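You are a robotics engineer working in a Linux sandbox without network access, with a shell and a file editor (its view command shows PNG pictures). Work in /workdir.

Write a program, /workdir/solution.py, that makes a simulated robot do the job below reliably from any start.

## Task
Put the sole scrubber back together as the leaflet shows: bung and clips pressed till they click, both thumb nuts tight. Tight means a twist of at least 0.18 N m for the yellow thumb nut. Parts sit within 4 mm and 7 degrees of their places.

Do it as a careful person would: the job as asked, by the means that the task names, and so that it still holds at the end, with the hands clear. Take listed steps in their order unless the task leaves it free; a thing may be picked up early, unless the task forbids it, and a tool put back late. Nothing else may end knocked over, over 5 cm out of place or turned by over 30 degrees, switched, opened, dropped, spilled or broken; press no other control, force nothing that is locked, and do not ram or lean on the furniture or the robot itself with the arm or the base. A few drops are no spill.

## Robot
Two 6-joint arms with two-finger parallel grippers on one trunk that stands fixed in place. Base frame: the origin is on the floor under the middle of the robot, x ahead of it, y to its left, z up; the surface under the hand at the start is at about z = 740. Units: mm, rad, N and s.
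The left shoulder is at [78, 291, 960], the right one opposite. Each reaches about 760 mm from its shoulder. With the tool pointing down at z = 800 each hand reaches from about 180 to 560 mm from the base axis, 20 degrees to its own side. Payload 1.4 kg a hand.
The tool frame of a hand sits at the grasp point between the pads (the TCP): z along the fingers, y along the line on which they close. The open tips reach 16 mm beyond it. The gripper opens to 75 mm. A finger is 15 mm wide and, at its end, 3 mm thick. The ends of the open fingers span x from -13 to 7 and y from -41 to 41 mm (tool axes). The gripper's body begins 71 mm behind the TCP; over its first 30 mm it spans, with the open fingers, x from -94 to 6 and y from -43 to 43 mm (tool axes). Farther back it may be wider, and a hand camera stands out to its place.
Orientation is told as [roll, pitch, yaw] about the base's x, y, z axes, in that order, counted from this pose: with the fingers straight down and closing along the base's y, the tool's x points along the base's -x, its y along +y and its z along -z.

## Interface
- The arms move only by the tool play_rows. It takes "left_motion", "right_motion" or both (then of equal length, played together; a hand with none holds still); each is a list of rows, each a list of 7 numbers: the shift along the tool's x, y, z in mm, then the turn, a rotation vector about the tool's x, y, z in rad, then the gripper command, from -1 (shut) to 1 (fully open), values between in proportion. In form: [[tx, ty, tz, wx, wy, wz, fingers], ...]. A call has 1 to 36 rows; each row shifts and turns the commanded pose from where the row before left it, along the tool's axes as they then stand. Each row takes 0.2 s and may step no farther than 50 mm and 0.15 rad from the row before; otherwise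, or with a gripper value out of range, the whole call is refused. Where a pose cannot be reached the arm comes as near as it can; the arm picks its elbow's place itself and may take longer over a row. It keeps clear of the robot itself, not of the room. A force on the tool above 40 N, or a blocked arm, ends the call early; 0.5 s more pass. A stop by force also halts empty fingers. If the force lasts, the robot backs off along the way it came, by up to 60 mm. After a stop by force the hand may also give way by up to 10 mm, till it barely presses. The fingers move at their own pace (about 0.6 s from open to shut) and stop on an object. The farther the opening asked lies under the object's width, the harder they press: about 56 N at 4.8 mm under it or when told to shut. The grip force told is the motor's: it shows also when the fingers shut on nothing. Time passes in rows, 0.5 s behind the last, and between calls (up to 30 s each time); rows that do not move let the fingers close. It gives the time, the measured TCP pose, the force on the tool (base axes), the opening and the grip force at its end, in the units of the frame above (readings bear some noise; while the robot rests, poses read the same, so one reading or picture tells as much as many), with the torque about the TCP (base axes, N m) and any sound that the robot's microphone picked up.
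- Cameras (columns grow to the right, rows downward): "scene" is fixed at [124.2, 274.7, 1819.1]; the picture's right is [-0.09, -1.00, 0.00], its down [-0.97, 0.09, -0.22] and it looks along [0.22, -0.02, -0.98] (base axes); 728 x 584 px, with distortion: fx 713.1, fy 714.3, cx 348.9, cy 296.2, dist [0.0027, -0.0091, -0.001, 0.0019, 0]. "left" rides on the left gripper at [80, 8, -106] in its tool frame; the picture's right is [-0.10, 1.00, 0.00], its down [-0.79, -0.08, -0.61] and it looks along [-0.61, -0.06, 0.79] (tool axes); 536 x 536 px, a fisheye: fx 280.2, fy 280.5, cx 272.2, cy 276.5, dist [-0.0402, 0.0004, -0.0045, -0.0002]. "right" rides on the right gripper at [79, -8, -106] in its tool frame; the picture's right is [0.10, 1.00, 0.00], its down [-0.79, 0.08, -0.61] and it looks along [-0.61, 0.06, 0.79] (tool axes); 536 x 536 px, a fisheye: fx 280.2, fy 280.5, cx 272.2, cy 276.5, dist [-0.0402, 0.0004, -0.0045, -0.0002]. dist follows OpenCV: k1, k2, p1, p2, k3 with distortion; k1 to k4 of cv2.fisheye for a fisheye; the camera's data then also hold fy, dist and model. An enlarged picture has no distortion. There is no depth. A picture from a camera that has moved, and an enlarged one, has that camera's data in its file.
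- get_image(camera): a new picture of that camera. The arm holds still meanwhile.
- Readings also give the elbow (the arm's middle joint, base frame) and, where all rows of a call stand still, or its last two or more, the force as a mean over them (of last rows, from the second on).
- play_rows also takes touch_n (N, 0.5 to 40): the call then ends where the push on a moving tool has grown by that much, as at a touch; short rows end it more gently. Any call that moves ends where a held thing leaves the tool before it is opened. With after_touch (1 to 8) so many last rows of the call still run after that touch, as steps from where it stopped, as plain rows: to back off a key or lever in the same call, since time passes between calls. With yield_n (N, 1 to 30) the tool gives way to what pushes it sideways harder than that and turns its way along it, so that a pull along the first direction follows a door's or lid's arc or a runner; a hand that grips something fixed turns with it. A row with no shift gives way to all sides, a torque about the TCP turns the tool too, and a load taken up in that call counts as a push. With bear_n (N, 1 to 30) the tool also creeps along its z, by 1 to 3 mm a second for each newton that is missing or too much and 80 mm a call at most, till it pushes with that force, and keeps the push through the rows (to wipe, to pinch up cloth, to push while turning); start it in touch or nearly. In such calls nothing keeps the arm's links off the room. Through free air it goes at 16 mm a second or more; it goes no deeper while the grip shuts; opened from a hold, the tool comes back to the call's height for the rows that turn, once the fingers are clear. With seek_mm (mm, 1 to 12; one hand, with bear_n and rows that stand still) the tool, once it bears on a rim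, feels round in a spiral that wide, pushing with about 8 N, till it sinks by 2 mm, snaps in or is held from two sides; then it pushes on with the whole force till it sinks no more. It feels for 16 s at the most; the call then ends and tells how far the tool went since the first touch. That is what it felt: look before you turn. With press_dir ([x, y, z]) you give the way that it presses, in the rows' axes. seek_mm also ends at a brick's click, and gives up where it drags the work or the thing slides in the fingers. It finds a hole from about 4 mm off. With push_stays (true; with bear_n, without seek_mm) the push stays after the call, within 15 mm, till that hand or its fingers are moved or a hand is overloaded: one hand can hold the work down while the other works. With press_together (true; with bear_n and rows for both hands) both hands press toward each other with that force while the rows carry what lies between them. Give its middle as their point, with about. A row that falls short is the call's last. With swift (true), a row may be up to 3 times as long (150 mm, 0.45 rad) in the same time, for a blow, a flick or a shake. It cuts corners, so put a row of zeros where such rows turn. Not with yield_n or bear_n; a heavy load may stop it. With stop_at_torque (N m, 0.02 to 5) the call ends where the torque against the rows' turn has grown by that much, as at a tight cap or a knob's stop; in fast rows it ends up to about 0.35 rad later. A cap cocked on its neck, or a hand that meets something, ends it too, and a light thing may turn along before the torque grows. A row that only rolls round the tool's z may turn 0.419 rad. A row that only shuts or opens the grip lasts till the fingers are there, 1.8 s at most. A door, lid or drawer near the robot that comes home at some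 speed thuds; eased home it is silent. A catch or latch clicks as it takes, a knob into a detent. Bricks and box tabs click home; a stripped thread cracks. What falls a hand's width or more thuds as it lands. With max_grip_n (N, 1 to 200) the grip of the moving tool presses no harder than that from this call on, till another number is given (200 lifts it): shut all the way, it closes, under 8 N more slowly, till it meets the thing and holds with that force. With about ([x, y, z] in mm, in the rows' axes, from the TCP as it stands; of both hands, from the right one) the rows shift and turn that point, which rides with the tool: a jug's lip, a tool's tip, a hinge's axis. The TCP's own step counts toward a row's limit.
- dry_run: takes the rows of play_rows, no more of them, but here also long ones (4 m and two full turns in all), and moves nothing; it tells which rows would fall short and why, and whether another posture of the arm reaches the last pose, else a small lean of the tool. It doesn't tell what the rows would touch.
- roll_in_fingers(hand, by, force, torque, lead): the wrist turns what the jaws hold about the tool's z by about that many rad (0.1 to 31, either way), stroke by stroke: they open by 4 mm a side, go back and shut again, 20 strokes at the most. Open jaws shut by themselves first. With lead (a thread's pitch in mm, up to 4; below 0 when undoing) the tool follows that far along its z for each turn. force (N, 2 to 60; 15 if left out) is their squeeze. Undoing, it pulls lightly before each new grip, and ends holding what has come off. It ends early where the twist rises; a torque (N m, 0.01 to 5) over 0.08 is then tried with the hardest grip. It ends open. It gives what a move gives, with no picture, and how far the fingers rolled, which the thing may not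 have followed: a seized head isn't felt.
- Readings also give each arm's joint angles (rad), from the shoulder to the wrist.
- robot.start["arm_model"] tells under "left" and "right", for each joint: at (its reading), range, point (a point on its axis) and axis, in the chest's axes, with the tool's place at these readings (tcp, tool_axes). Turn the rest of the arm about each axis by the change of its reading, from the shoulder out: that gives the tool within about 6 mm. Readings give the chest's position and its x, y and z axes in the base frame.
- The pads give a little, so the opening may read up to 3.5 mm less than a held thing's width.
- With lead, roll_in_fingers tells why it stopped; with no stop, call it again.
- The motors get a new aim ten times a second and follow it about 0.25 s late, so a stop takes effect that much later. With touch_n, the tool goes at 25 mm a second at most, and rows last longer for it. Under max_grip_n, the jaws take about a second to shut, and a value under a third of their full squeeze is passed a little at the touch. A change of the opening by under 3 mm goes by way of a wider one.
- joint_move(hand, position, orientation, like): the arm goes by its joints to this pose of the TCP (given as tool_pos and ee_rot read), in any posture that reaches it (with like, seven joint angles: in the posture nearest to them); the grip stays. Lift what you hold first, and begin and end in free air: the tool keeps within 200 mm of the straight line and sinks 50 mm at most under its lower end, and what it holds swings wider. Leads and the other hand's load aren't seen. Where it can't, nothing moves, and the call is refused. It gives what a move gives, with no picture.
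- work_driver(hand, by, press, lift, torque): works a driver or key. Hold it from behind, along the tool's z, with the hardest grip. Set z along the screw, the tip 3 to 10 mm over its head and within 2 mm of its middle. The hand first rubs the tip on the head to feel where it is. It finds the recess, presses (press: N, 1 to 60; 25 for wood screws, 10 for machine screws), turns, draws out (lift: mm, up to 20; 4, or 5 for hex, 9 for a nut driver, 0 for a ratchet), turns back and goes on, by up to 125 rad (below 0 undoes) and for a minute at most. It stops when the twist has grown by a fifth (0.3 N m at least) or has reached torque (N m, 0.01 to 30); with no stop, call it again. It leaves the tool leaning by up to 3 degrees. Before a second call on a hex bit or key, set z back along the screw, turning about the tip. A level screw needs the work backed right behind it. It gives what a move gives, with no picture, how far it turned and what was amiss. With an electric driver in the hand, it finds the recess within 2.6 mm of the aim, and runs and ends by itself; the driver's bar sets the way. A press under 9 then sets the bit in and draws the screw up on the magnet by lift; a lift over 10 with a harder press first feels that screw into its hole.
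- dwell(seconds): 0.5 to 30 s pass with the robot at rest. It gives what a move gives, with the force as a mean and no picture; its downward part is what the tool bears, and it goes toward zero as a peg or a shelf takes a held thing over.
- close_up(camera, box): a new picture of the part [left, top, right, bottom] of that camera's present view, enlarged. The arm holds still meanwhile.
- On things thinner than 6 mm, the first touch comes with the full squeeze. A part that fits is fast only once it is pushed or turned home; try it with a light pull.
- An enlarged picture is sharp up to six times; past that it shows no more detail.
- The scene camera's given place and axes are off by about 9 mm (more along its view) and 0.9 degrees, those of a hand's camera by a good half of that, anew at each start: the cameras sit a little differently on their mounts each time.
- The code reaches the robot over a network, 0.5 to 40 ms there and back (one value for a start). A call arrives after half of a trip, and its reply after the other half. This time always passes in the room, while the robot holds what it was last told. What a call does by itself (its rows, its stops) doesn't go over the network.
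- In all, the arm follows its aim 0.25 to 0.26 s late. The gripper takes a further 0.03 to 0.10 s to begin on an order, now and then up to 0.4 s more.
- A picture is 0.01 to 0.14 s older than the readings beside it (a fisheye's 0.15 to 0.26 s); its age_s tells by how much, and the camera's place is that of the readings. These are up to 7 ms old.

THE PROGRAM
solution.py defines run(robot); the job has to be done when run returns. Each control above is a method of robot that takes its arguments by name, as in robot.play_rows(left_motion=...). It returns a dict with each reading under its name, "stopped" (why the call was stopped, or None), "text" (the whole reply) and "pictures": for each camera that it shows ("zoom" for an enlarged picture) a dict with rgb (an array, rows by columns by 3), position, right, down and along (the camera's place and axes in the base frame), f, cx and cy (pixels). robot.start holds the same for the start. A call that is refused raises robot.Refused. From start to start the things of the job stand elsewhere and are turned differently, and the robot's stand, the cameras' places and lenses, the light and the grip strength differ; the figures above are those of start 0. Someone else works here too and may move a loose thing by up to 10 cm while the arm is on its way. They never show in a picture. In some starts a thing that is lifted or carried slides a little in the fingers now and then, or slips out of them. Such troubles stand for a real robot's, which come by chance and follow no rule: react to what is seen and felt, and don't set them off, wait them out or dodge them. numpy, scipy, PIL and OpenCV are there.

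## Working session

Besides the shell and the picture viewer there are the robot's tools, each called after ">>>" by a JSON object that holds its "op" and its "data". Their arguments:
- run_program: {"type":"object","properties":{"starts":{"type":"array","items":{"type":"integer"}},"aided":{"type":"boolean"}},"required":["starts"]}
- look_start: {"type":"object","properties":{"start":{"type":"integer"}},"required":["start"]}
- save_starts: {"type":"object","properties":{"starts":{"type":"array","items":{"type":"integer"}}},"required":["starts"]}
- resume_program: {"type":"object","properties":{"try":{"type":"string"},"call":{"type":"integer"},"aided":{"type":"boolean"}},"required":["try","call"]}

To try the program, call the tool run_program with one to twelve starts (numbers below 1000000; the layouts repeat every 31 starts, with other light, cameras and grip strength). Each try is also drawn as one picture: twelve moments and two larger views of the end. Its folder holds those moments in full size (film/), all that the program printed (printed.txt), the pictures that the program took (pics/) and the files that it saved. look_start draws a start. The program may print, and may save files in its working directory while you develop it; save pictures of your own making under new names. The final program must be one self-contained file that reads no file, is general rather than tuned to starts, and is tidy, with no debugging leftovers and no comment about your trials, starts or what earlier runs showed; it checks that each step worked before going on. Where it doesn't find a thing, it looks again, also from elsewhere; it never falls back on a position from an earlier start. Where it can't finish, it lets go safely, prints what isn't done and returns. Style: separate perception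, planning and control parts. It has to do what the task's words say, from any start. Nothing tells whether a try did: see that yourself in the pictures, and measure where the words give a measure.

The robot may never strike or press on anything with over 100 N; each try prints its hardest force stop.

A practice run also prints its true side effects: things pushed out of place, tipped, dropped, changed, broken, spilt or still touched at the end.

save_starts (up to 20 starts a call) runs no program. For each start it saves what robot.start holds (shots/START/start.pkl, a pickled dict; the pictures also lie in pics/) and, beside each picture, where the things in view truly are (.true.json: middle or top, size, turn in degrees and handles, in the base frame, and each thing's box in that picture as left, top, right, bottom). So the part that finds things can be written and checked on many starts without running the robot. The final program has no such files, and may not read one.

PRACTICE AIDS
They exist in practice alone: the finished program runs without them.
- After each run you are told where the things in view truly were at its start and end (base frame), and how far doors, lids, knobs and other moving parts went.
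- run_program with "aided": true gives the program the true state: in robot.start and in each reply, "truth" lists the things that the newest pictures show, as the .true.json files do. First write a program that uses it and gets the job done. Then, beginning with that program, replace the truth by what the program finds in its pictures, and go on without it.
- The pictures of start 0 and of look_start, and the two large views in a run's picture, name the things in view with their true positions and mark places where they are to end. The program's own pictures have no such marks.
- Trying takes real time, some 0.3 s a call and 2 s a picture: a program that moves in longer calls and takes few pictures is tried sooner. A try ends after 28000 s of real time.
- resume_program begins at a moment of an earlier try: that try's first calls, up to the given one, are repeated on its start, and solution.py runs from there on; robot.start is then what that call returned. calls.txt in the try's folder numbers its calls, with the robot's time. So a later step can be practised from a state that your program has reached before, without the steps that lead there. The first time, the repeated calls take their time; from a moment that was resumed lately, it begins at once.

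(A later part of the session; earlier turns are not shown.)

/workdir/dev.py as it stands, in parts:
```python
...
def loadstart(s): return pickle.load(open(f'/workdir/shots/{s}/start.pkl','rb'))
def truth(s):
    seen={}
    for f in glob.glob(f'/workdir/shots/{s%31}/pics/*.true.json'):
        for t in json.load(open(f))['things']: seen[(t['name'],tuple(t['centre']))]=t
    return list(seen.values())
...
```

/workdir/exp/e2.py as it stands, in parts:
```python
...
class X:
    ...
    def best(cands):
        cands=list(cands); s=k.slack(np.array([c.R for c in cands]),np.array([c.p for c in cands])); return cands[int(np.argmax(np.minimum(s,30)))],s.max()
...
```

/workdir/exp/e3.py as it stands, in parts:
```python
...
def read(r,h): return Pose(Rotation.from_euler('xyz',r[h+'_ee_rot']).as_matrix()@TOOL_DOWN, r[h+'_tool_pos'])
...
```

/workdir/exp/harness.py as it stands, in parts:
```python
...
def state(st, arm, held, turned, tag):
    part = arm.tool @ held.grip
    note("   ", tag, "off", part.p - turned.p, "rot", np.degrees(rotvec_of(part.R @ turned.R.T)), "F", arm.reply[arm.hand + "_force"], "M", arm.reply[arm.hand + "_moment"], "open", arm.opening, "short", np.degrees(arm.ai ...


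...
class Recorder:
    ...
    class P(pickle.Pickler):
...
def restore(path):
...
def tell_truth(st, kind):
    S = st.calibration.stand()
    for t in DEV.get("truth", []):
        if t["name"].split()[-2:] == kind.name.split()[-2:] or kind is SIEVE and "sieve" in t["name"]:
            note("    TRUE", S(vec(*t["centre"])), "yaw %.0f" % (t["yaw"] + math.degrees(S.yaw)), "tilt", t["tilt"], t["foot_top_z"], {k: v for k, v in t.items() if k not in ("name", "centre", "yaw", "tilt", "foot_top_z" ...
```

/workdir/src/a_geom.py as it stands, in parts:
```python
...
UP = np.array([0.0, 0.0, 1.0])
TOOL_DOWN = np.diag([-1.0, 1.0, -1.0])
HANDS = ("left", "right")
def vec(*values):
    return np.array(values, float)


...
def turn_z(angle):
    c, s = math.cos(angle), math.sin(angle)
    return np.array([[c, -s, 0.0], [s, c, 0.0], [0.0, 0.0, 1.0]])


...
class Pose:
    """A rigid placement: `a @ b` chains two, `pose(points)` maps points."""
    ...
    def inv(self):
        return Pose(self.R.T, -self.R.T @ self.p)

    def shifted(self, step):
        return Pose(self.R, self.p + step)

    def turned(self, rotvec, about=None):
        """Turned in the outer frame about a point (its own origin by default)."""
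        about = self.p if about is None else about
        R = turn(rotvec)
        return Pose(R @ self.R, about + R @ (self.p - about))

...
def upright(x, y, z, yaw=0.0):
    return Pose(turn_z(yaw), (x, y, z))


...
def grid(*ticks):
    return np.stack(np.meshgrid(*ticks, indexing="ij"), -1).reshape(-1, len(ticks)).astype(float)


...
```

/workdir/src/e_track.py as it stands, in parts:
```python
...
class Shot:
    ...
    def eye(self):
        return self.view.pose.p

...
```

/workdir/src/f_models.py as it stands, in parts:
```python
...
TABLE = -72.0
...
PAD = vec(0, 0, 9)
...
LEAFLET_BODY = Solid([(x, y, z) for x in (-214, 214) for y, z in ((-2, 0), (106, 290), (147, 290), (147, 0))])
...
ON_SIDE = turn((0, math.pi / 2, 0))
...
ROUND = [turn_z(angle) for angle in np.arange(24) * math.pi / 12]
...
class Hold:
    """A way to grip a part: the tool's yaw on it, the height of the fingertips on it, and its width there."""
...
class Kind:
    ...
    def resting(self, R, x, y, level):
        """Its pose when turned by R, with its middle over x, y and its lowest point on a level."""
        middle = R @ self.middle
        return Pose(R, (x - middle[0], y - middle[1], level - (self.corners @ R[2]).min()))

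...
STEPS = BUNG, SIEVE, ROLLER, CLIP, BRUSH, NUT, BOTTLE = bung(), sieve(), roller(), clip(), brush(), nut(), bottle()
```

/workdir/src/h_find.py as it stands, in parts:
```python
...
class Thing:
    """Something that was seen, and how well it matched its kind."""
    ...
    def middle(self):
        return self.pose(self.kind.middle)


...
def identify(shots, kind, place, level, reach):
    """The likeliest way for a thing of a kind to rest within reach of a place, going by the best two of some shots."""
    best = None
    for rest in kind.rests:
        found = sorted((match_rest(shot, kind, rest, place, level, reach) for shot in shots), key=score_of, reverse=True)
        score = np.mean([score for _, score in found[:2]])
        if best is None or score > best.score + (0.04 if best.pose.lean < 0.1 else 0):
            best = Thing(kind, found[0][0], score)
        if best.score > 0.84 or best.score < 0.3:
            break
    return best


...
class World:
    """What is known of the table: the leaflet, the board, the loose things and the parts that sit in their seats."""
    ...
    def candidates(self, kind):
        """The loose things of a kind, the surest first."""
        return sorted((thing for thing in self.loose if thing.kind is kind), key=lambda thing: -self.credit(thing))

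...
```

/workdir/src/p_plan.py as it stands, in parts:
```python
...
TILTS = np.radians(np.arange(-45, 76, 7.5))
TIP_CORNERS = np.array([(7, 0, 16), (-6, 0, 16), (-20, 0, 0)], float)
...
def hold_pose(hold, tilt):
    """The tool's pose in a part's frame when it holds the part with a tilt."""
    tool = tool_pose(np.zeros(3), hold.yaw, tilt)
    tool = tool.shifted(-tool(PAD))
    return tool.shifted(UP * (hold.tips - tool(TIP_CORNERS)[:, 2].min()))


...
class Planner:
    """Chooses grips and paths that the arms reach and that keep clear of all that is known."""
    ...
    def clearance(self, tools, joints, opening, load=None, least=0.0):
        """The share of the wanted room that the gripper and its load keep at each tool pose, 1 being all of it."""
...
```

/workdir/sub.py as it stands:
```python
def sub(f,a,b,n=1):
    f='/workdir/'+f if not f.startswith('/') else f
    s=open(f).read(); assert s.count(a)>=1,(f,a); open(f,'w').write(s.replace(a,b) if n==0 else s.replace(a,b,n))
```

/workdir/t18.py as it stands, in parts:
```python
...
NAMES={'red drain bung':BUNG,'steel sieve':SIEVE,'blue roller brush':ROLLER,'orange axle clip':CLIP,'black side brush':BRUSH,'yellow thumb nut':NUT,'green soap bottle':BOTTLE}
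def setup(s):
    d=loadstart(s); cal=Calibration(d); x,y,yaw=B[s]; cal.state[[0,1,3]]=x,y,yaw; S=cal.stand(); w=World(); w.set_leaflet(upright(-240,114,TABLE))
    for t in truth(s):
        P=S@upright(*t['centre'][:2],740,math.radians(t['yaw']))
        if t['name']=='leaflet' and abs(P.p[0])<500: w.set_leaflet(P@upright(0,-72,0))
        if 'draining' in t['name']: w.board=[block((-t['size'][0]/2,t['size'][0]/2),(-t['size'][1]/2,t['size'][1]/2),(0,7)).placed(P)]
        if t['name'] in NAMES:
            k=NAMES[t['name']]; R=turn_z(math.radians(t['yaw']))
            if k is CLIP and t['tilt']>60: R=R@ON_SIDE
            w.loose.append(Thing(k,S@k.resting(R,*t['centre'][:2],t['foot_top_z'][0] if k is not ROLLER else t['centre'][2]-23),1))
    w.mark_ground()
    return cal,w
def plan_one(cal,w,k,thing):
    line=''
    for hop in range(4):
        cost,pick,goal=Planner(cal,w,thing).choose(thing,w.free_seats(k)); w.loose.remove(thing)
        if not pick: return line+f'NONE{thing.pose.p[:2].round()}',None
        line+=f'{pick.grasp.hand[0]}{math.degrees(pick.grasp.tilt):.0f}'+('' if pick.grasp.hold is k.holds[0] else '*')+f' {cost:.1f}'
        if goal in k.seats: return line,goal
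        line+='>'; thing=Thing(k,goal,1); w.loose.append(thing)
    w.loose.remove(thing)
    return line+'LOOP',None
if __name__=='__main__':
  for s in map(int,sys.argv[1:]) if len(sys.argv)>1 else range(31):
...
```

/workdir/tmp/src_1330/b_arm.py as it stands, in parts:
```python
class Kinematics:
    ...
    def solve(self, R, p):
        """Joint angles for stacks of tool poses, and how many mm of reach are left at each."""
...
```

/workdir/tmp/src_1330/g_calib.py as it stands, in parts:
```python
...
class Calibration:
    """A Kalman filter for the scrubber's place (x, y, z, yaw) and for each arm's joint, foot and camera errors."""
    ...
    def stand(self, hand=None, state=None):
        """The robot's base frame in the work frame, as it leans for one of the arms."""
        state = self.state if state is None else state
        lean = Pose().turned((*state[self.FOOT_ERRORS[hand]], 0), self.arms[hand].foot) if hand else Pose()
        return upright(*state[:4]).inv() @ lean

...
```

```bash
cd /workdir && python3 - <<'EOF'
from sub import sub
sub('src/h_find.py','''        score = np.mean([score for _, score in found[:2]])
        if best is None or score > best.score + (0.04 if best.pose.lean < 0.1 else 0):''','''        score = np.mean([score for _, score in found[:2]]) - 0.05 * (rest is not kind.rests[0])
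        if best is None or score > best.score:''')
s=open('t18.py').read()
i=s.index('def setup'); j=s.index('def plan_one')
s=s[:i]+'''def setup(s):
    """Calibration and world of a real survey; layout 17 comes from the truth."""
    if s==17:
        d=loadstart(s); cal=Calibration(d); cal.state[[0,1,3]]=532,-75,math.radians(-135); S=cal.stand(); w=World(); w.leaflet=[([LEAFLET_BODY],upright(-270,118,TABLE))]
        for t in truth(s):
            if t['name'] in NAMES:
                k=NAMES[t['name']]; R=turn_z(math.radians(t['yaw']))
                w.loose.append(Thing(k,S@k.resting(R,*t['centre'][:2],t['foot_top_z'][0] if k is not ROLLER else t['centre'][2]-23),1))
        return cal,w
    cal,w=restore(f'/workdir/tmp/w/ck/{s:03d}_world.pkl')
    w.loose=[t for k in STEPS for t in w.candidates(k)[:len(k.seats)]]
    if s==13: t=w.candidates(CLIP)[1]; t.pose=CLIP.resting(turn_z(math.radians(-17+88))@ON_SIDE,*t.middle[:2],TABLE)
    return cal,w
'''+s[j:]
open('t18.py','w').write(s)
EOF
cat > pl.sh <<'EOF'
#!/bin/bash
L=${@:-$(seq 0 30)}; A=$(echo $L | tr ' ' '\n' | awk 'NR%2'); B=$(echo $L | tr ' ' '\n' | awk '!(NR%2)')
(python3 t18.py $A > tmp/a.txt 2>&1 & [ -n "$B" ] && python3 t18.py $B > tmp/b.txt 2>&1 || : > tmp/b.txt; wait); sort -n tmp/a.txt tmp/b.txt
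EOF
chmod +x pl.sh; time ./pl.sh
```

```text
 0 bu l15 0.1|si l15 0.1|br l15 0.2|cl l15 0.2|cl r30* 3.1>l15 0.1|br l22 0.1|br l30 1.0|nu l15 0.0 Sl17 0.1|nu l22 0.1 Sl17 0.3|bo r22 0.1| 4
 1 bu l15 0.2|si l7 0.2|br l15 0.2|cl r15 0.1|cl r-7 3.5>r15 0.1|br r15 0.0|br l22 2.1|nu l15 1.4 Sl17 0.1|nu r38 0.4 Sr17 0.1|bo r15 0.0| 7
 2 bu l15 0.1|si l15 0.1|br l15 0.2|cl l7 0.2|cl l45 0.6|br l15 0.0|br l22 0.2|nu l7 0.2 Sl17 0.1|nu l38 0.3 Sl17 0.1|bo l15 0.0| 2
 3 bu l15 0.1|si l15 0.2|br l15 0.2|cl l15 0.2|cl l45 0.6|br NONE[ -1. 190.]|br r30 0.3|nu r22 0.1 Sr17 0.4|nu r45 0.4 Sl17 0.2|bo r15 0.0| 3
 4 bu l15 0.1|si l7 0.2|br l15 0.2|cl r15 0.1|cl NONE[-44. 166.]|br r30 0.4|br r45 0.5|nu l0 0.4 Sl17 0.1|nu r22 0.1 Sr17 0.3|bo r15 0.1| 3
 5 bu l15 0.1|si l15 0.1|br l15 0.2|cl l22 0.2|cl NONE[155. -80.]|br r45* 0.6|br l38 0.3|nu l15 0.0 Sl17 0.1|nu l22 0.1 Sl17 0.4|bo l45* 1.1| 4
 6 bu l15 0.1|si l15 0.0|br l22 1.1|cl l15 0.2|cl l38 1.8|br l22 1.1|br l15 0.0|nu l15 0.1 Sl17 0.1|nu -- Sl17 0.1|bo l15 0.0| 3
 7 bu l15 0.1|si l15 0.1|br l15 2.7|cl l15 0.2|cl l15 0.2|br l38 0.3|br NONE[ 43. 136.]|nu l30 0.2 Sl17 0.4|nu r45 1.5 Sl15 1.0|bo r30 0.2| 4
 8 bu l45 2.3>l15 0.1|si l15 0.1|br l15 0.2|cl l-30 1.0|cl r15 0.1|br r22 0.2|br r45 0.5|nu l22 0.2 Sl17 0.5|nu r22 0.1 Sr17 0.3|bo r60* 1.1| 4
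 9 bu l15 0.1|si l15 0.1|br l15 0.2|cl r15 0.7|cl l30* 1.8>l15 0.2|br r22 0.1|br l38 0.3|nu l0 0.4 Sl17 0.1|nu r15 0.0 Sr17 0.2|bo r60 0.7| 4
10 bu l15 0.1|si l15 0.0|br l15 2.8|cl l22 0.3|cl l15 0.1|br r45 0.4|br r60 4.9>l30 0.2|nu l38 0.3 Sl17 0.4|nu r38 0.3 Sr16 1.1|bo r15 0.0| 6
11 bu l15 0.1|si l15 0.1|br l15 0.2|cl l15 0.4|cl NONE[-41. 126.]|br r30 0.2|br NONE[123. 121.]|nu l22 0.1 Sl17 0.3|nu r30 0.2 Sr17 0.4|bo r15 0.1| 3
12 bu l15 0.1|si l15 0.1|br l15 0.2|cl l15 0.1|cl NONE[ 87. 227.]|br l15 0.0|br l38 0.3|nu l15 0.0 Sl17 0.1|nu l15 0.0 Sl17 0.1|bo r15 0.0| 2
13 bu l15 0.1|si NONE[  54. -149.]|br l15 0.2|cl l7 1.9|cl NONE[ 75. 117.]|br l15 0.0|br l15 0.1|nu l15 0.0 Sl17 0.1|nu l15 0.0 Sl17 0.1|bo l22 0.1| 2
14 bu l15 0.1|si l15 0.1|br l15 0.2|cl l15 0.2|cl r22 0.3|br r45 0.4|br l30 0.2|nu r45 1.3 Sr16 0.8|nu r15 1.3>l30 0.2 Sl17 0.6|bo r15 0.0| 3
15 bu r38 1.6>r15 0.2|si r15 0.2|br r38 2.8|cl r-7 0.7|cl r7 1.4|br r15 0.0|br r-7 0.5|nu r15 0.0 Sr17 0.1|nu r-30 3.3 Sr17 0.1|bo r15 0.1| 4
16 bu l15 0.1|si l15 0.1|br l15 0.3|cl l22 0.3|cl l-7* 1.8>l15 0.1|br l22 0.1|br l15 0.1|nu l15 0.1 Sl17 0.1|nu l7 0.1 Sl17 0.1|bo l7 0.2| 2
17 bu l45 2.1>r15 0.6|si l30 0.3|br NONE[-260.   34.]|cl l53 2.8>r15 0.1|cl NONE[139.  52.]|br r15 0.1|br r45 0.7|nu r15 0.1 Sr17 0.1|nu r45 1.2 Sl10 3.3|bo r15 0.0| 5
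18 bu l15 0.1|si l15 0.1|br l15 0.3|cl l45 0.6|cl r22 0.2|br r38 0.3|br r53 1.0|nu l30 0.3 Sl17 0.6|nu r38 0.4 Sr16 0.8|bo r15 0.0| 3
19 bu l22 1.7|si r22 0.2|br l15 0.4|cl r15 0.2|cl NONE[ 48. 130.]|br r22 0.1|br r30* 0.3|nu r15 0.1 Sr17 0.2|nu r30 0.2 Sl17 0.8|bo r38 0.3| 3
20 bu l15 0.1|si l-30 3.8>l22 0.7|br l15 0.2|cl NONE[ -86. -186.]|cl NONE[ 135. -187.]|br r38 0.7|br l22 0.2|nu l15 0.0 Sl17 0.1|nu r22 0.1 Sl17 0.1|bo r15 0.0| 4
21 bu l15 0.1|si l15 0.1|br l15 0.2|cl r7 2.3|cl r38 4.0|br r30 0.2|br l30 1.4|nu l22 0.5 Sl17 0.1|nu l45 0.5 Sl17 0.1|bo r15 0.0| 5
22 bu l45 1.7>r7 0.2|si NONE[-395. -134.]|br NONE[-276.   68.]|cl r22 1.8|cl r22 1.6|br r30 0.3|br r30 0.3|nu r15 0.0 Sr17 0.1|nu r30 0.2 Sr16 0.8|bo r15 0.1| 4
23 bu l15 0.1|si l15 0.1|br l15 0.2|cl NONE[ 90. 155.]|cl r53 2.4|br r22 0.1|br r38* 0.6|nu r22 0.1 Sr17 0.3|nu r38 0.4 Sl17 0.4|bo r15 0.0| 3
24 bu l15 0.1|si l15 0.1|br l15 0.2|cl r15 0.1|cl l15 0.1|br r38 0.3|br NONE[ 63. 125.]|nu r30 0.2 Sr17 0.7|nu r45 1.8>l15 0.0 Sl17 0.1|bo l45* 1.5| 4
25 bu l15 0.1|si l15 0.1|br l15 0.9|cl l15 0.2|cl l38 1.7|br l30 0.2|br r38 0.3|nu l30 0.2 Sl17 0.6|nu NONE[  2. 159.] Sr16 0.8|bo r15 0.0| 4
26 bu r38 1.5>r15 0.2|si NONE[-294. -146.]|br NONE[-273.   53.]|cl r15 0.1|cl NONE[-163.   92.]|br r15 0.1|br r22 0.2|nu r38 0.4 Sr17 0.3|nu r15 0.1 Sr17 0.1|bo r15 0.0| 4
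27 bu l15 0.1|si l15 0.1|br l15 0.3|cl l22* 1.7>l15 0.2|cl l15 0.1|br l22 0.1|br r45 0.4|nu l15 0.0 Sl17 0.1|nu r45 0.4 Sl17 0.3|bo l22 0.1| 4
28 bu l15 0.1|si l15 0.1|br l15 0.4|cl l15 0.2|cl r45* 2.2>l15 0.1|br l38 0.4|br r22 1.4>l22* 0.2|nu l22 0.1 Sl17 0.4|nu l38 0.4 Sl14 1.2|bo r30 0.2| 6
29 bu l15 0.1|si l15 0.1|br l15 0.2|cl l15 0.1|cl l22 0.3|br r38 0.4|br l22 0.3|nu l-15 0.7 Sl17 0.1|nu r22 0.1 Sl17 0.4|bo r15 0.0| 3
30 bu l15 0.2|si l15 0.1|br l15 0.2|cl r53 2.3|cl NONE[ -4. 186.]|br r15 0.1|br l53 0.5|nu r15 0.0 Sr17 0.1|nu r30 0.3 Sl17 0.3|bo r15 0.0| 4
real	0m59.498s
user	1m55.881s
sys	0m0.233s
```

```bash
cd /workdir && cat > t53.py <<'EOF'
from t18 import *
CASES=[(3,BRUSH,(-1,190)),(7,BRUSH,(43,136)),(11,BRUSH,(123,121)),(24,BRUSH,(63,125)),(4,CLIP,(-44,166)),(11,CLIP,(-41,126)),(12,CLIP,(87,227)),(13,CLIP,(75,117)),(19,CLIP,(48,130)),(23,CLIP,(90,155)),(30,CLIP,(-4,186)),
(25,NUT,(2,159)),(5,CLIP,(155,-80)),(17,CLIP,(139,52)),(26,CLIP,(-163,92)),(13,SIEVE,(54,-149)),(20,CLIP,(-86,-186)),(20,CLIP,(135,-187)),(17,ROLLER,(-260,34)),(22,ROLLER,(-276,68)),(26,ROLLER,(-273,53)),(22,SIEVE,(-395,-134)),(26,SIEVE,(-294,-146))]
def case(s,k,p,early=False):
    cal,w=setup(s); thing=min(w.candidates(k),key=lambda t:np.linalg.norm(t.middle[:2]-p))
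    if s==25: thing.pose=NUT.resting(np.eye(3),*thing.middle[:2],TABLE)
    if not early:
        for kk in STEPS[:STEPS.index(k)]:
            w.seated+=[(kk,seat) for seat in kk.seats]; w.loose=[t for t in w.loose if t.kind is not kk]
    return cal,w,thing
if __name__=='__main__':
  for s,k,p in CASES[int(sys.argv[1])::2]:
    cal,w,thing=case(s,k,p); P=Planner(cal,w,thing); S=cal.stand(); found=[]
    d={h:thing.middle[:2]-S(cal.arms[h].foot)[:2] for h in HANDS}
    low=thing.pose(k.corners)[:,2].min(); top=thing.pose(k.corners)[:,2].max()
    base=thing.pose if thing.pose.lean<1 or k is ROLLER else Pose(turn_z(math.atan2(*thing.pose.R[1::-1,1])-math.pi/2),(*thing.middle[:2],low))
    for hand in HANDS:
      if np.linalg.norm(d[hand])>790: continue
      for hold in {BRUSH:[Hold(0,30,55)],CLIP:[Hold(0,11,28),Hold(math.pi/2,13,17)] if s!=13 else [Hold(0,4,28),Hold(math.pi/2,4,27)],ROLLER:[Hold(0,-6,47)]}.get(k,k.holds):
        G=grid(np.radians(np.arange(0,360,15 if k.alike is ROUND else 180)),np.radians([0] if k.alike is ROUND else [0,-10,10,-20,20,-30,30,-40,40]),np.radians(np.arange(-40,41,8)),TILTS)
        tools=[];ok=[]
        for yaw,sw,inc,tilt in G:
            t=hold_pose(hold,tilt); c=t(PAD); t=t.turned(turn_z(hold.yaw)[:,0]*inc,c); t=base@Pose(turn_z(yaw+sw))@t; tools.append(t)
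        q,slack=cal.solve(hand,tools); idx=np.nonzero(slack>4)[0]
        for i in idx:
            t=tools[i]; L=t.inv()(thing.pose(k.skin)); L=L[(L[:,2]<16)&(L[:,0]<9)&(L[:,0]>-8-(16-L[:,2]))]
            if k is SIEVE: L=L[t(L)[:,2]>low+4]
            if not len(L): continue
            op=np.ptp(L[:,1])+8
            if op>75: continue
            t=t.shifted(t.R[:,1]*(L[:,1].max()+L[:,1].min())/2)
            tips=[t(TIP_CORNERS+(0,sd*(op/2+2),0))[:,2].min() for sd in (-1,1)]
            t=t.shifted(UP*max(low+(5 if k is SIEVE else 3)-min(tips),0)); hi=max(t(TIP_CORNERS+(0,sd*hold.width/2,0))[:,2].min() for sd in (-1,1))
            if top-hi<3: continue
            qq,sl=cal.solve(hand,[t,t.shifted(UP*15)])
            if sl.min()<4: continue
            room=P.clearance([t,t.shifted(UP*15)],qq,op).min()
            if room>0.3: found.append((abs(math.degrees(G[i][2]))+0.5*abs(math.degrees(G[i][1]))-room,f'{hand[0]} h{hold.width} sw{math.degrees(G[i][1]):.0f} inc{math.degrees(G[i][2]):.0f} t{math.degrees(G[i][3]):.0f} room{room:.1f} eng{top-hi:.0f} sl{sl.min():.0f}'))
    found.sort()
    print(s,k.name,p,'yaw %.0f'%math.degrees(base.yaw),[f'{np.linalg.norm(v):.0f}@{math.degrees(math.atan2(v[1],v[0])):.0f}' for v in d.values()],len(found),[f[1] for f in found[:3]],flush=True)
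EOF
time (python3 t53.py 0 > tmp/a.txt 2>&1 & python3 t53.py 1 > tmp/b.txt 2>&1; wait); sort -n tmp/a.txt tmp/b.txt
```

```text
3 side brush (-1, 190) yaw 0 ['640@66', '680@120'] 15 ['r h55 sw0 inc-8 t60 room0.5 eng21 sl10', 'r h55 sw0 inc-16 t53 room1.0 eng17 sl15', 'r h55 sw0 inc-16 t60 room0.3 eng17 sl27']
4 axle clip (-44, 166) yaw 30 ['572@68', '659@126'] 21 ['l h28 sw0 inc8 t22 room0.3 eng14 sl24', 'l h28 sw-10 inc8 t22 room0.5 eng14 sl22', 'l h28 sw10 inc8 t22 room0.3 eng14 sl24']
5 axle clip (155, -80) yaw 30 ['428@51', '473@135'] 346 ['l h28 sw-10 inc0 t-15 room0.6 eng16 sl11', 'r h28 sw-10 inc0 t-15 room0.6 eng16 sl38', 'r h28 sw-10 inc0 t-22 room0.3 eng16 sl44']
7 side brush (43, 136) yaw 0 ['620@76', '737@127'] 0 []
11 axle clip (-41, 126) yaw 15 ['593@63', '643@121'] 0 []
11 side brush (123, 121) yaw 0 ['680@50', '573@107'] 43 ['r h55 sw0 inc0 t22 room1.0 eng25 sl8', 'r h55 sw0 inc0 t30 room0.4 eng25 sl14', 'r h55 sw0 inc0 t30 room0.3 eng25 sl39']
12 axle clip (87, 227) yaw 20 ['600@71', '704@125'] 168 ['l h17 sw20 inc0 t53 room1.0 eng14 sl17', 'l h17 sw20 inc0 t-30 room0.6 eng14 sl5', 'l h17 sw20 inc0 t-38 room0.4 eng14 sl10']
13 axle clip (75, 117) yaw 71 ['489@85', '753@138'] 43 ['l h28 sw0 inc0 t7 room0.9 eng13 sl32', 'l h28 sw-10 inc0 t7 room0.5 eng13 sl32', 'l h28 sw0 inc-8 t7 room1.0 eng9 sl23']
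13 sieve (54, -149) yaw 9 ['209@86', '627@159'] 141 ['r h6 sw20 inc0 t45 room0.3 eng11 sl18', 'l h6 sw30 inc0 t-15 room1.0 eng11 sl6', 'l h6 sw30 inc0 t38 room0.7 eng11 sl21']
17 axle clip (139, 52) yaw -153 ['654@84', '420@147'] 0 []
17 roller brush (-260, 34) yaw 5 ['713@117', '782@165'] 1 ['l h47 sw-10 inc40 t-15 room0.8 eng8 sl6']
19 axle clip (48, 130) yaw 30 ['702@49', '569@104'] 4 ['r h17 sw-20 inc0 t22 room0.5 eng14 sl17', 'r h17 sw-30 inc0 t22 room0.7 eng14 sl15', 'r h17 sw-40 inc0 t22 room0.5 eng14 sl12']
20 axle clip (-86, -186) yaw 85 ['142@58', '537@168'] 76 ['l h17 sw-30 inc0 t-38 room0.4 eng14 sl94', 'l h17 sw-10 inc16 t-30 room0.4 eng11 sl82', 'l h17 sw0 inc-24 t30 room0.9 eng10 sl85']
20 axle clip (135, -187) yaw 110 ['320@22', '324@159'] 101 ['l h17 sw0 inc-16 t-30 room0.6 eng11 sl15', 'l h17 sw0 inc-16 t-22 room0.5 eng11 sl48', 'r h17 sw0 inc16 t53 room0.4 eng11 sl107']
22 roller brush (-276, 68) yaw 0 ['709@112', '721@161'] 0 []
22 sieve (-395, -134) yaw 118 ['594@130', '802@178'] 354 ['l h6 sw-20 inc0 t-30 room1.0 eng11 sl8', 'l h6 sw-20 inc0 t45 room1.0 eng11 sl8', 'l h6 sw-20 inc0 t53 room0.3 eng11 sl21']
23 axle clip (90, 155) yaw 0 ['692@55', '587@110'] 100 ['r h28 sw-10 inc0 t45 room0.9 eng16 sl13', 'r h28 sw-10 inc0 t-30 room0.9 eng16 sl13', 'r h28 sw-10 inc0 t53 room0.8 eng16 sl24']
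24 side brush (63, 125) yaw 0 ['601@63', '624@122'] 7 ['l h55 sw0 inc-16 t22 room0.5 eng17 sl10', 'l h55 sw0 inc-16 t30 room0.3 eng17 sl12', 'r h55 sw0 inc16 t30 room0.3 eng17 sl8']
25 thumb nut (2, 159) yaw 0 ['669@67', '701@119'] 0 []
26 axle clip (-163, 92) yaw 80 ['831@90', '588@136'] 6 ['r h17 sw-10 inc-32 t15 room0.6 eng9 sl13', 'r h17 sw10 inc-32 t7 room0.3 eng9 sl24', 'r h17 sw0 inc-40 t7 room0.8 eng7 sl17']
26 roller brush (-273, 53) yaw 0 ['800@98', '649@145'] 0 []
26 sieve (-294, -146) yaw 158 ['607@102', '579@163'] 606 ['l h6 sw0 inc0 t38 room1.0 eng11 sl20', 'l h6 sw0 inc0 t45 room1.0 eng11 sl45', 'l h6 sw0 inc0 t53 room0.3 eng11 sl69']
30 axle clip (-4, 186) yaw 35 ['654@57', '595@114'] 142 ['r h17 sw30 inc0 t45 room0.6 eng14 sl48', 'r h17 sw30 inc0 t53 room0.5 eng14 sl69', 'r h17 sw30 inc0 t38 room0.4 eng14 sl26']
real	0m44.960s
user	1m26.373s
sys	0m0.108s
```

```bash
cd /workdir && cat > t54.py <<'EOF'
from t53 import *
import itertools
def explore(s,k,p,early,holds,hand,N=60000):
    cal,w,thing=case(s,k,p,early); P=Planner(cal,w,thing); rng=np.random.default_rng(0)
    low=thing.pose(k.corners)[:,2].min(); top=thing.pose(k.corners)[:,2].max(); out={}
    skin=thing.pose(k.skin)
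    for yaw0,width,off in holds:
        yaw=rng.uniform(0,2*math.pi,N) if k.alike is ROUND else rng.choice([0,math.pi],N)+yaw0
        sw=np.zeros(N) if k.alike is ROUND else rng.uniform(-.6,.6,N); inc=rng.uniform(-1.3,1.3,N)*(1 if k is ROLLER else .65); tilt=rng.uniform(-.7,1.2,N)
        R=Rotation.from_euler('ZXY',np.stack([thing.pose.yaw+yaw+sw,inc,-tilt],1)).as_matrix()@TOOL_DOWN
        c=thing.pose(np.stack([np.full(N,off),np.zeros(N),rng.uniform(*{BRUSH:(30,48),CLIP:(12,24),NUT:(7,13),ROLLER:(-3,0)}[k],N)],1))
        pos=c-R@vec(0,0,12); q,slack=cal.solve(hand,[Pose(a,b) for a,b in zip(R,pos)])
        for i in np.nonzero((slack>5)&(slack<40))[0]:
            t=Pose(R[i],pos[i]); L=t.inv()(skin); L=L[(L[:,2]<16)&(L[:,0]<9)&(L[:,0]>-8-(16-L[:,2]))]
            if not len(L): continue
            op=np.ptp(L[:,1])+7
            if op>75 or op>width+25: continue
            t=t.shifted(t.R[:,1]*(L[:,1].max()+L[:,1].min())/2)
            hi=max(t(TIP_CORNERS+(0,sd*width/2,0))[:,2].min() for sd in (-1,1))
            if k is not ROLLER and top-hi<3: continue
            key=(width,off,int(abs(math.degrees(inc[i]))//6*6))
            room=P.clearance([t],q[i:i+1],op)[0]
            if room>out.get(key,(0.1,))[0]: out[key]=(room,f'sw{math.degrees(sw[i]):.0f} t{math.degrees(tilt[i]):.0f} e{top-hi:.0f} sl{slack[i]:.0f}')
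    print(s,k.name,hand,'early' if early else 'late',[f'{key} r{v[0]:.1f} {v[1]}' for key,v in sorted(out.items()) if sum(1 for o in out if o[:2]==key[:2] and o[2]<key[2])<3],flush=True)
C=[(0,28,0),(math.pi/2,17,0)]; RH=[(0,47,0),(0,47,38),(0,47,-38),(0,8,66),(0,8,-66)]
J=[(7,BRUSH,(43,136),e,[(0,55,0)],'left') for e in (0,1)]+[(24,BRUSH,(63,125),e,[(0,55,0)],'left') for e in (0,1)]+[(11,CLIP,(-41,126),e,C,h) for e in (0,1) for h in HANDS]+[(25,NUT,(2,159),1,[(0,30,0)],h) for h in HANDS]+[(26,CLIP,(-163,92),e,C,'right') for e in (0,1)]+[(22,ROLLER,(-276,68),0,RH,h) for h in HANDS]+[(26,ROLLER,(-276,68),0,RH,'right'),(17,ROLLER,(-276,68),0,RH,'left')]
for j in J[int(sys.argv[1])::2]: explore(*j)
EOF
time (python3 t54.py 0 > tmp/a.txt 2>&1 & python3 t54.py 1 > tmp/b.txt 2>&1; wait); sort -n tmp/a.txt tmp/b.txt
```

```text
7 side brush left early ['(55, 0, 0) r1.0 sw0 t32 e14 sl10', '(55, 0, 6) r1.0 sw0 t32 e20 sl12', '(55, 0, 12) r0.7 sw0 t33 e13 sl23']
7 side brush left late ['(55, 0, 0) r0.8 sw0 t33 e13 sl13', '(55, 0, 6) r0.5 sw0 t34 e14 sl7', '(55, 0, 12) r0.3 sw0 t35 e11 sl6']
11 axle clip left early ['(17, 0, 0) r0.3 sw-20 t25 e10 sl5', '(17, 0, 6) r0.1 sw-16 t23 e17 sl6']
11 axle clip left late []
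11 axle clip right early []
11 axle clip right late []
17 roller brush left late ['(8, -66, 60) r1.0 sw-6 t23 e19 sl6', '(8, -66, 66) r1.0 sw-16 t32 e15 sl7', '(8, -66, 72) r0.3 sw-16 t32 e15 sl9', '(47, -38, 36) r0.1 sw-25 t43 e13 sl6', '(47, -38, 42) r1.0 sw-5 t-13 e10 sl9', '(47, -38, 48) r1.0 sw8 t8 e8 sl7', '(47, 0, 36) r0.8 sw-13 t-16 e13 sl7', '(47, 0, 42) r1.0 sw-13 t-11 e11 sl10', '(47, 0, 48) r1.0 sw-15 t-11 e8 sl6', '(47, 38, 36) r1.0 sw17 t7 e12 sl6', '(47, 38, 42) r1.0 sw24 t-4 e11 sl6', '(47, 38, 48) r1.0 sw34 t-7 e8 sl38']
22 roller brush left late ['(8, -66, 60) r0.7 sw-9 t26 e17 sl7']
22 roller brush right late []
24 side brush left early ['(55, 0, 0) r0.8 sw0 t27 e19 sl8', '(55, 0, 6) r1.0 sw0 t28 e11 sl18', '(55, 0, 12) r1.0 sw0 t28 e14 sl24']
24 side brush left late ['(55, 0, 0) r0.5 sw0 t27 e19 sl8', '(55, 0, 6) r0.7 sw0 t25 e15 sl5', '(55, 0, 12) r1.0 sw0 t24 e9 sl10']
25 thumb nut left early []
25 thumb nut right early []
26 axle clip right early ['(17, 0, 0) r0.2 sw-11 t24 e15 sl11', '(17, 0, 6) r0.1 sw-26 t24 e10 sl12', '(17, 0, 12) r0.3 sw-0 t17 e9 sl7']
26 axle clip right late ['(17, 0, 0) r0.2 sw-11 t24 e15 sl11', '(17, 0, 6) r0.1 sw-26 t24 e10 sl12', '(17, 0, 12) r0.3 sw-0 t17 e9 sl7']
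26 roller brush right late ['(8, 66, 6) r0.2 sw-6 t27 e31 sl21', '(47, -38, 0) r0.2 sw-28 t46 e31 sl6', '(47, -38, 6) r0.6 sw-30 t47 e26 sl12', '(47, -38, 12) r0.4 sw-29 t49 e25 sl21', '(47, 38, 12) r0.3 sw-6 t25 e24 sl7']
real	1m28.159s
user	2m51.532s
sys	0m1.019s
```

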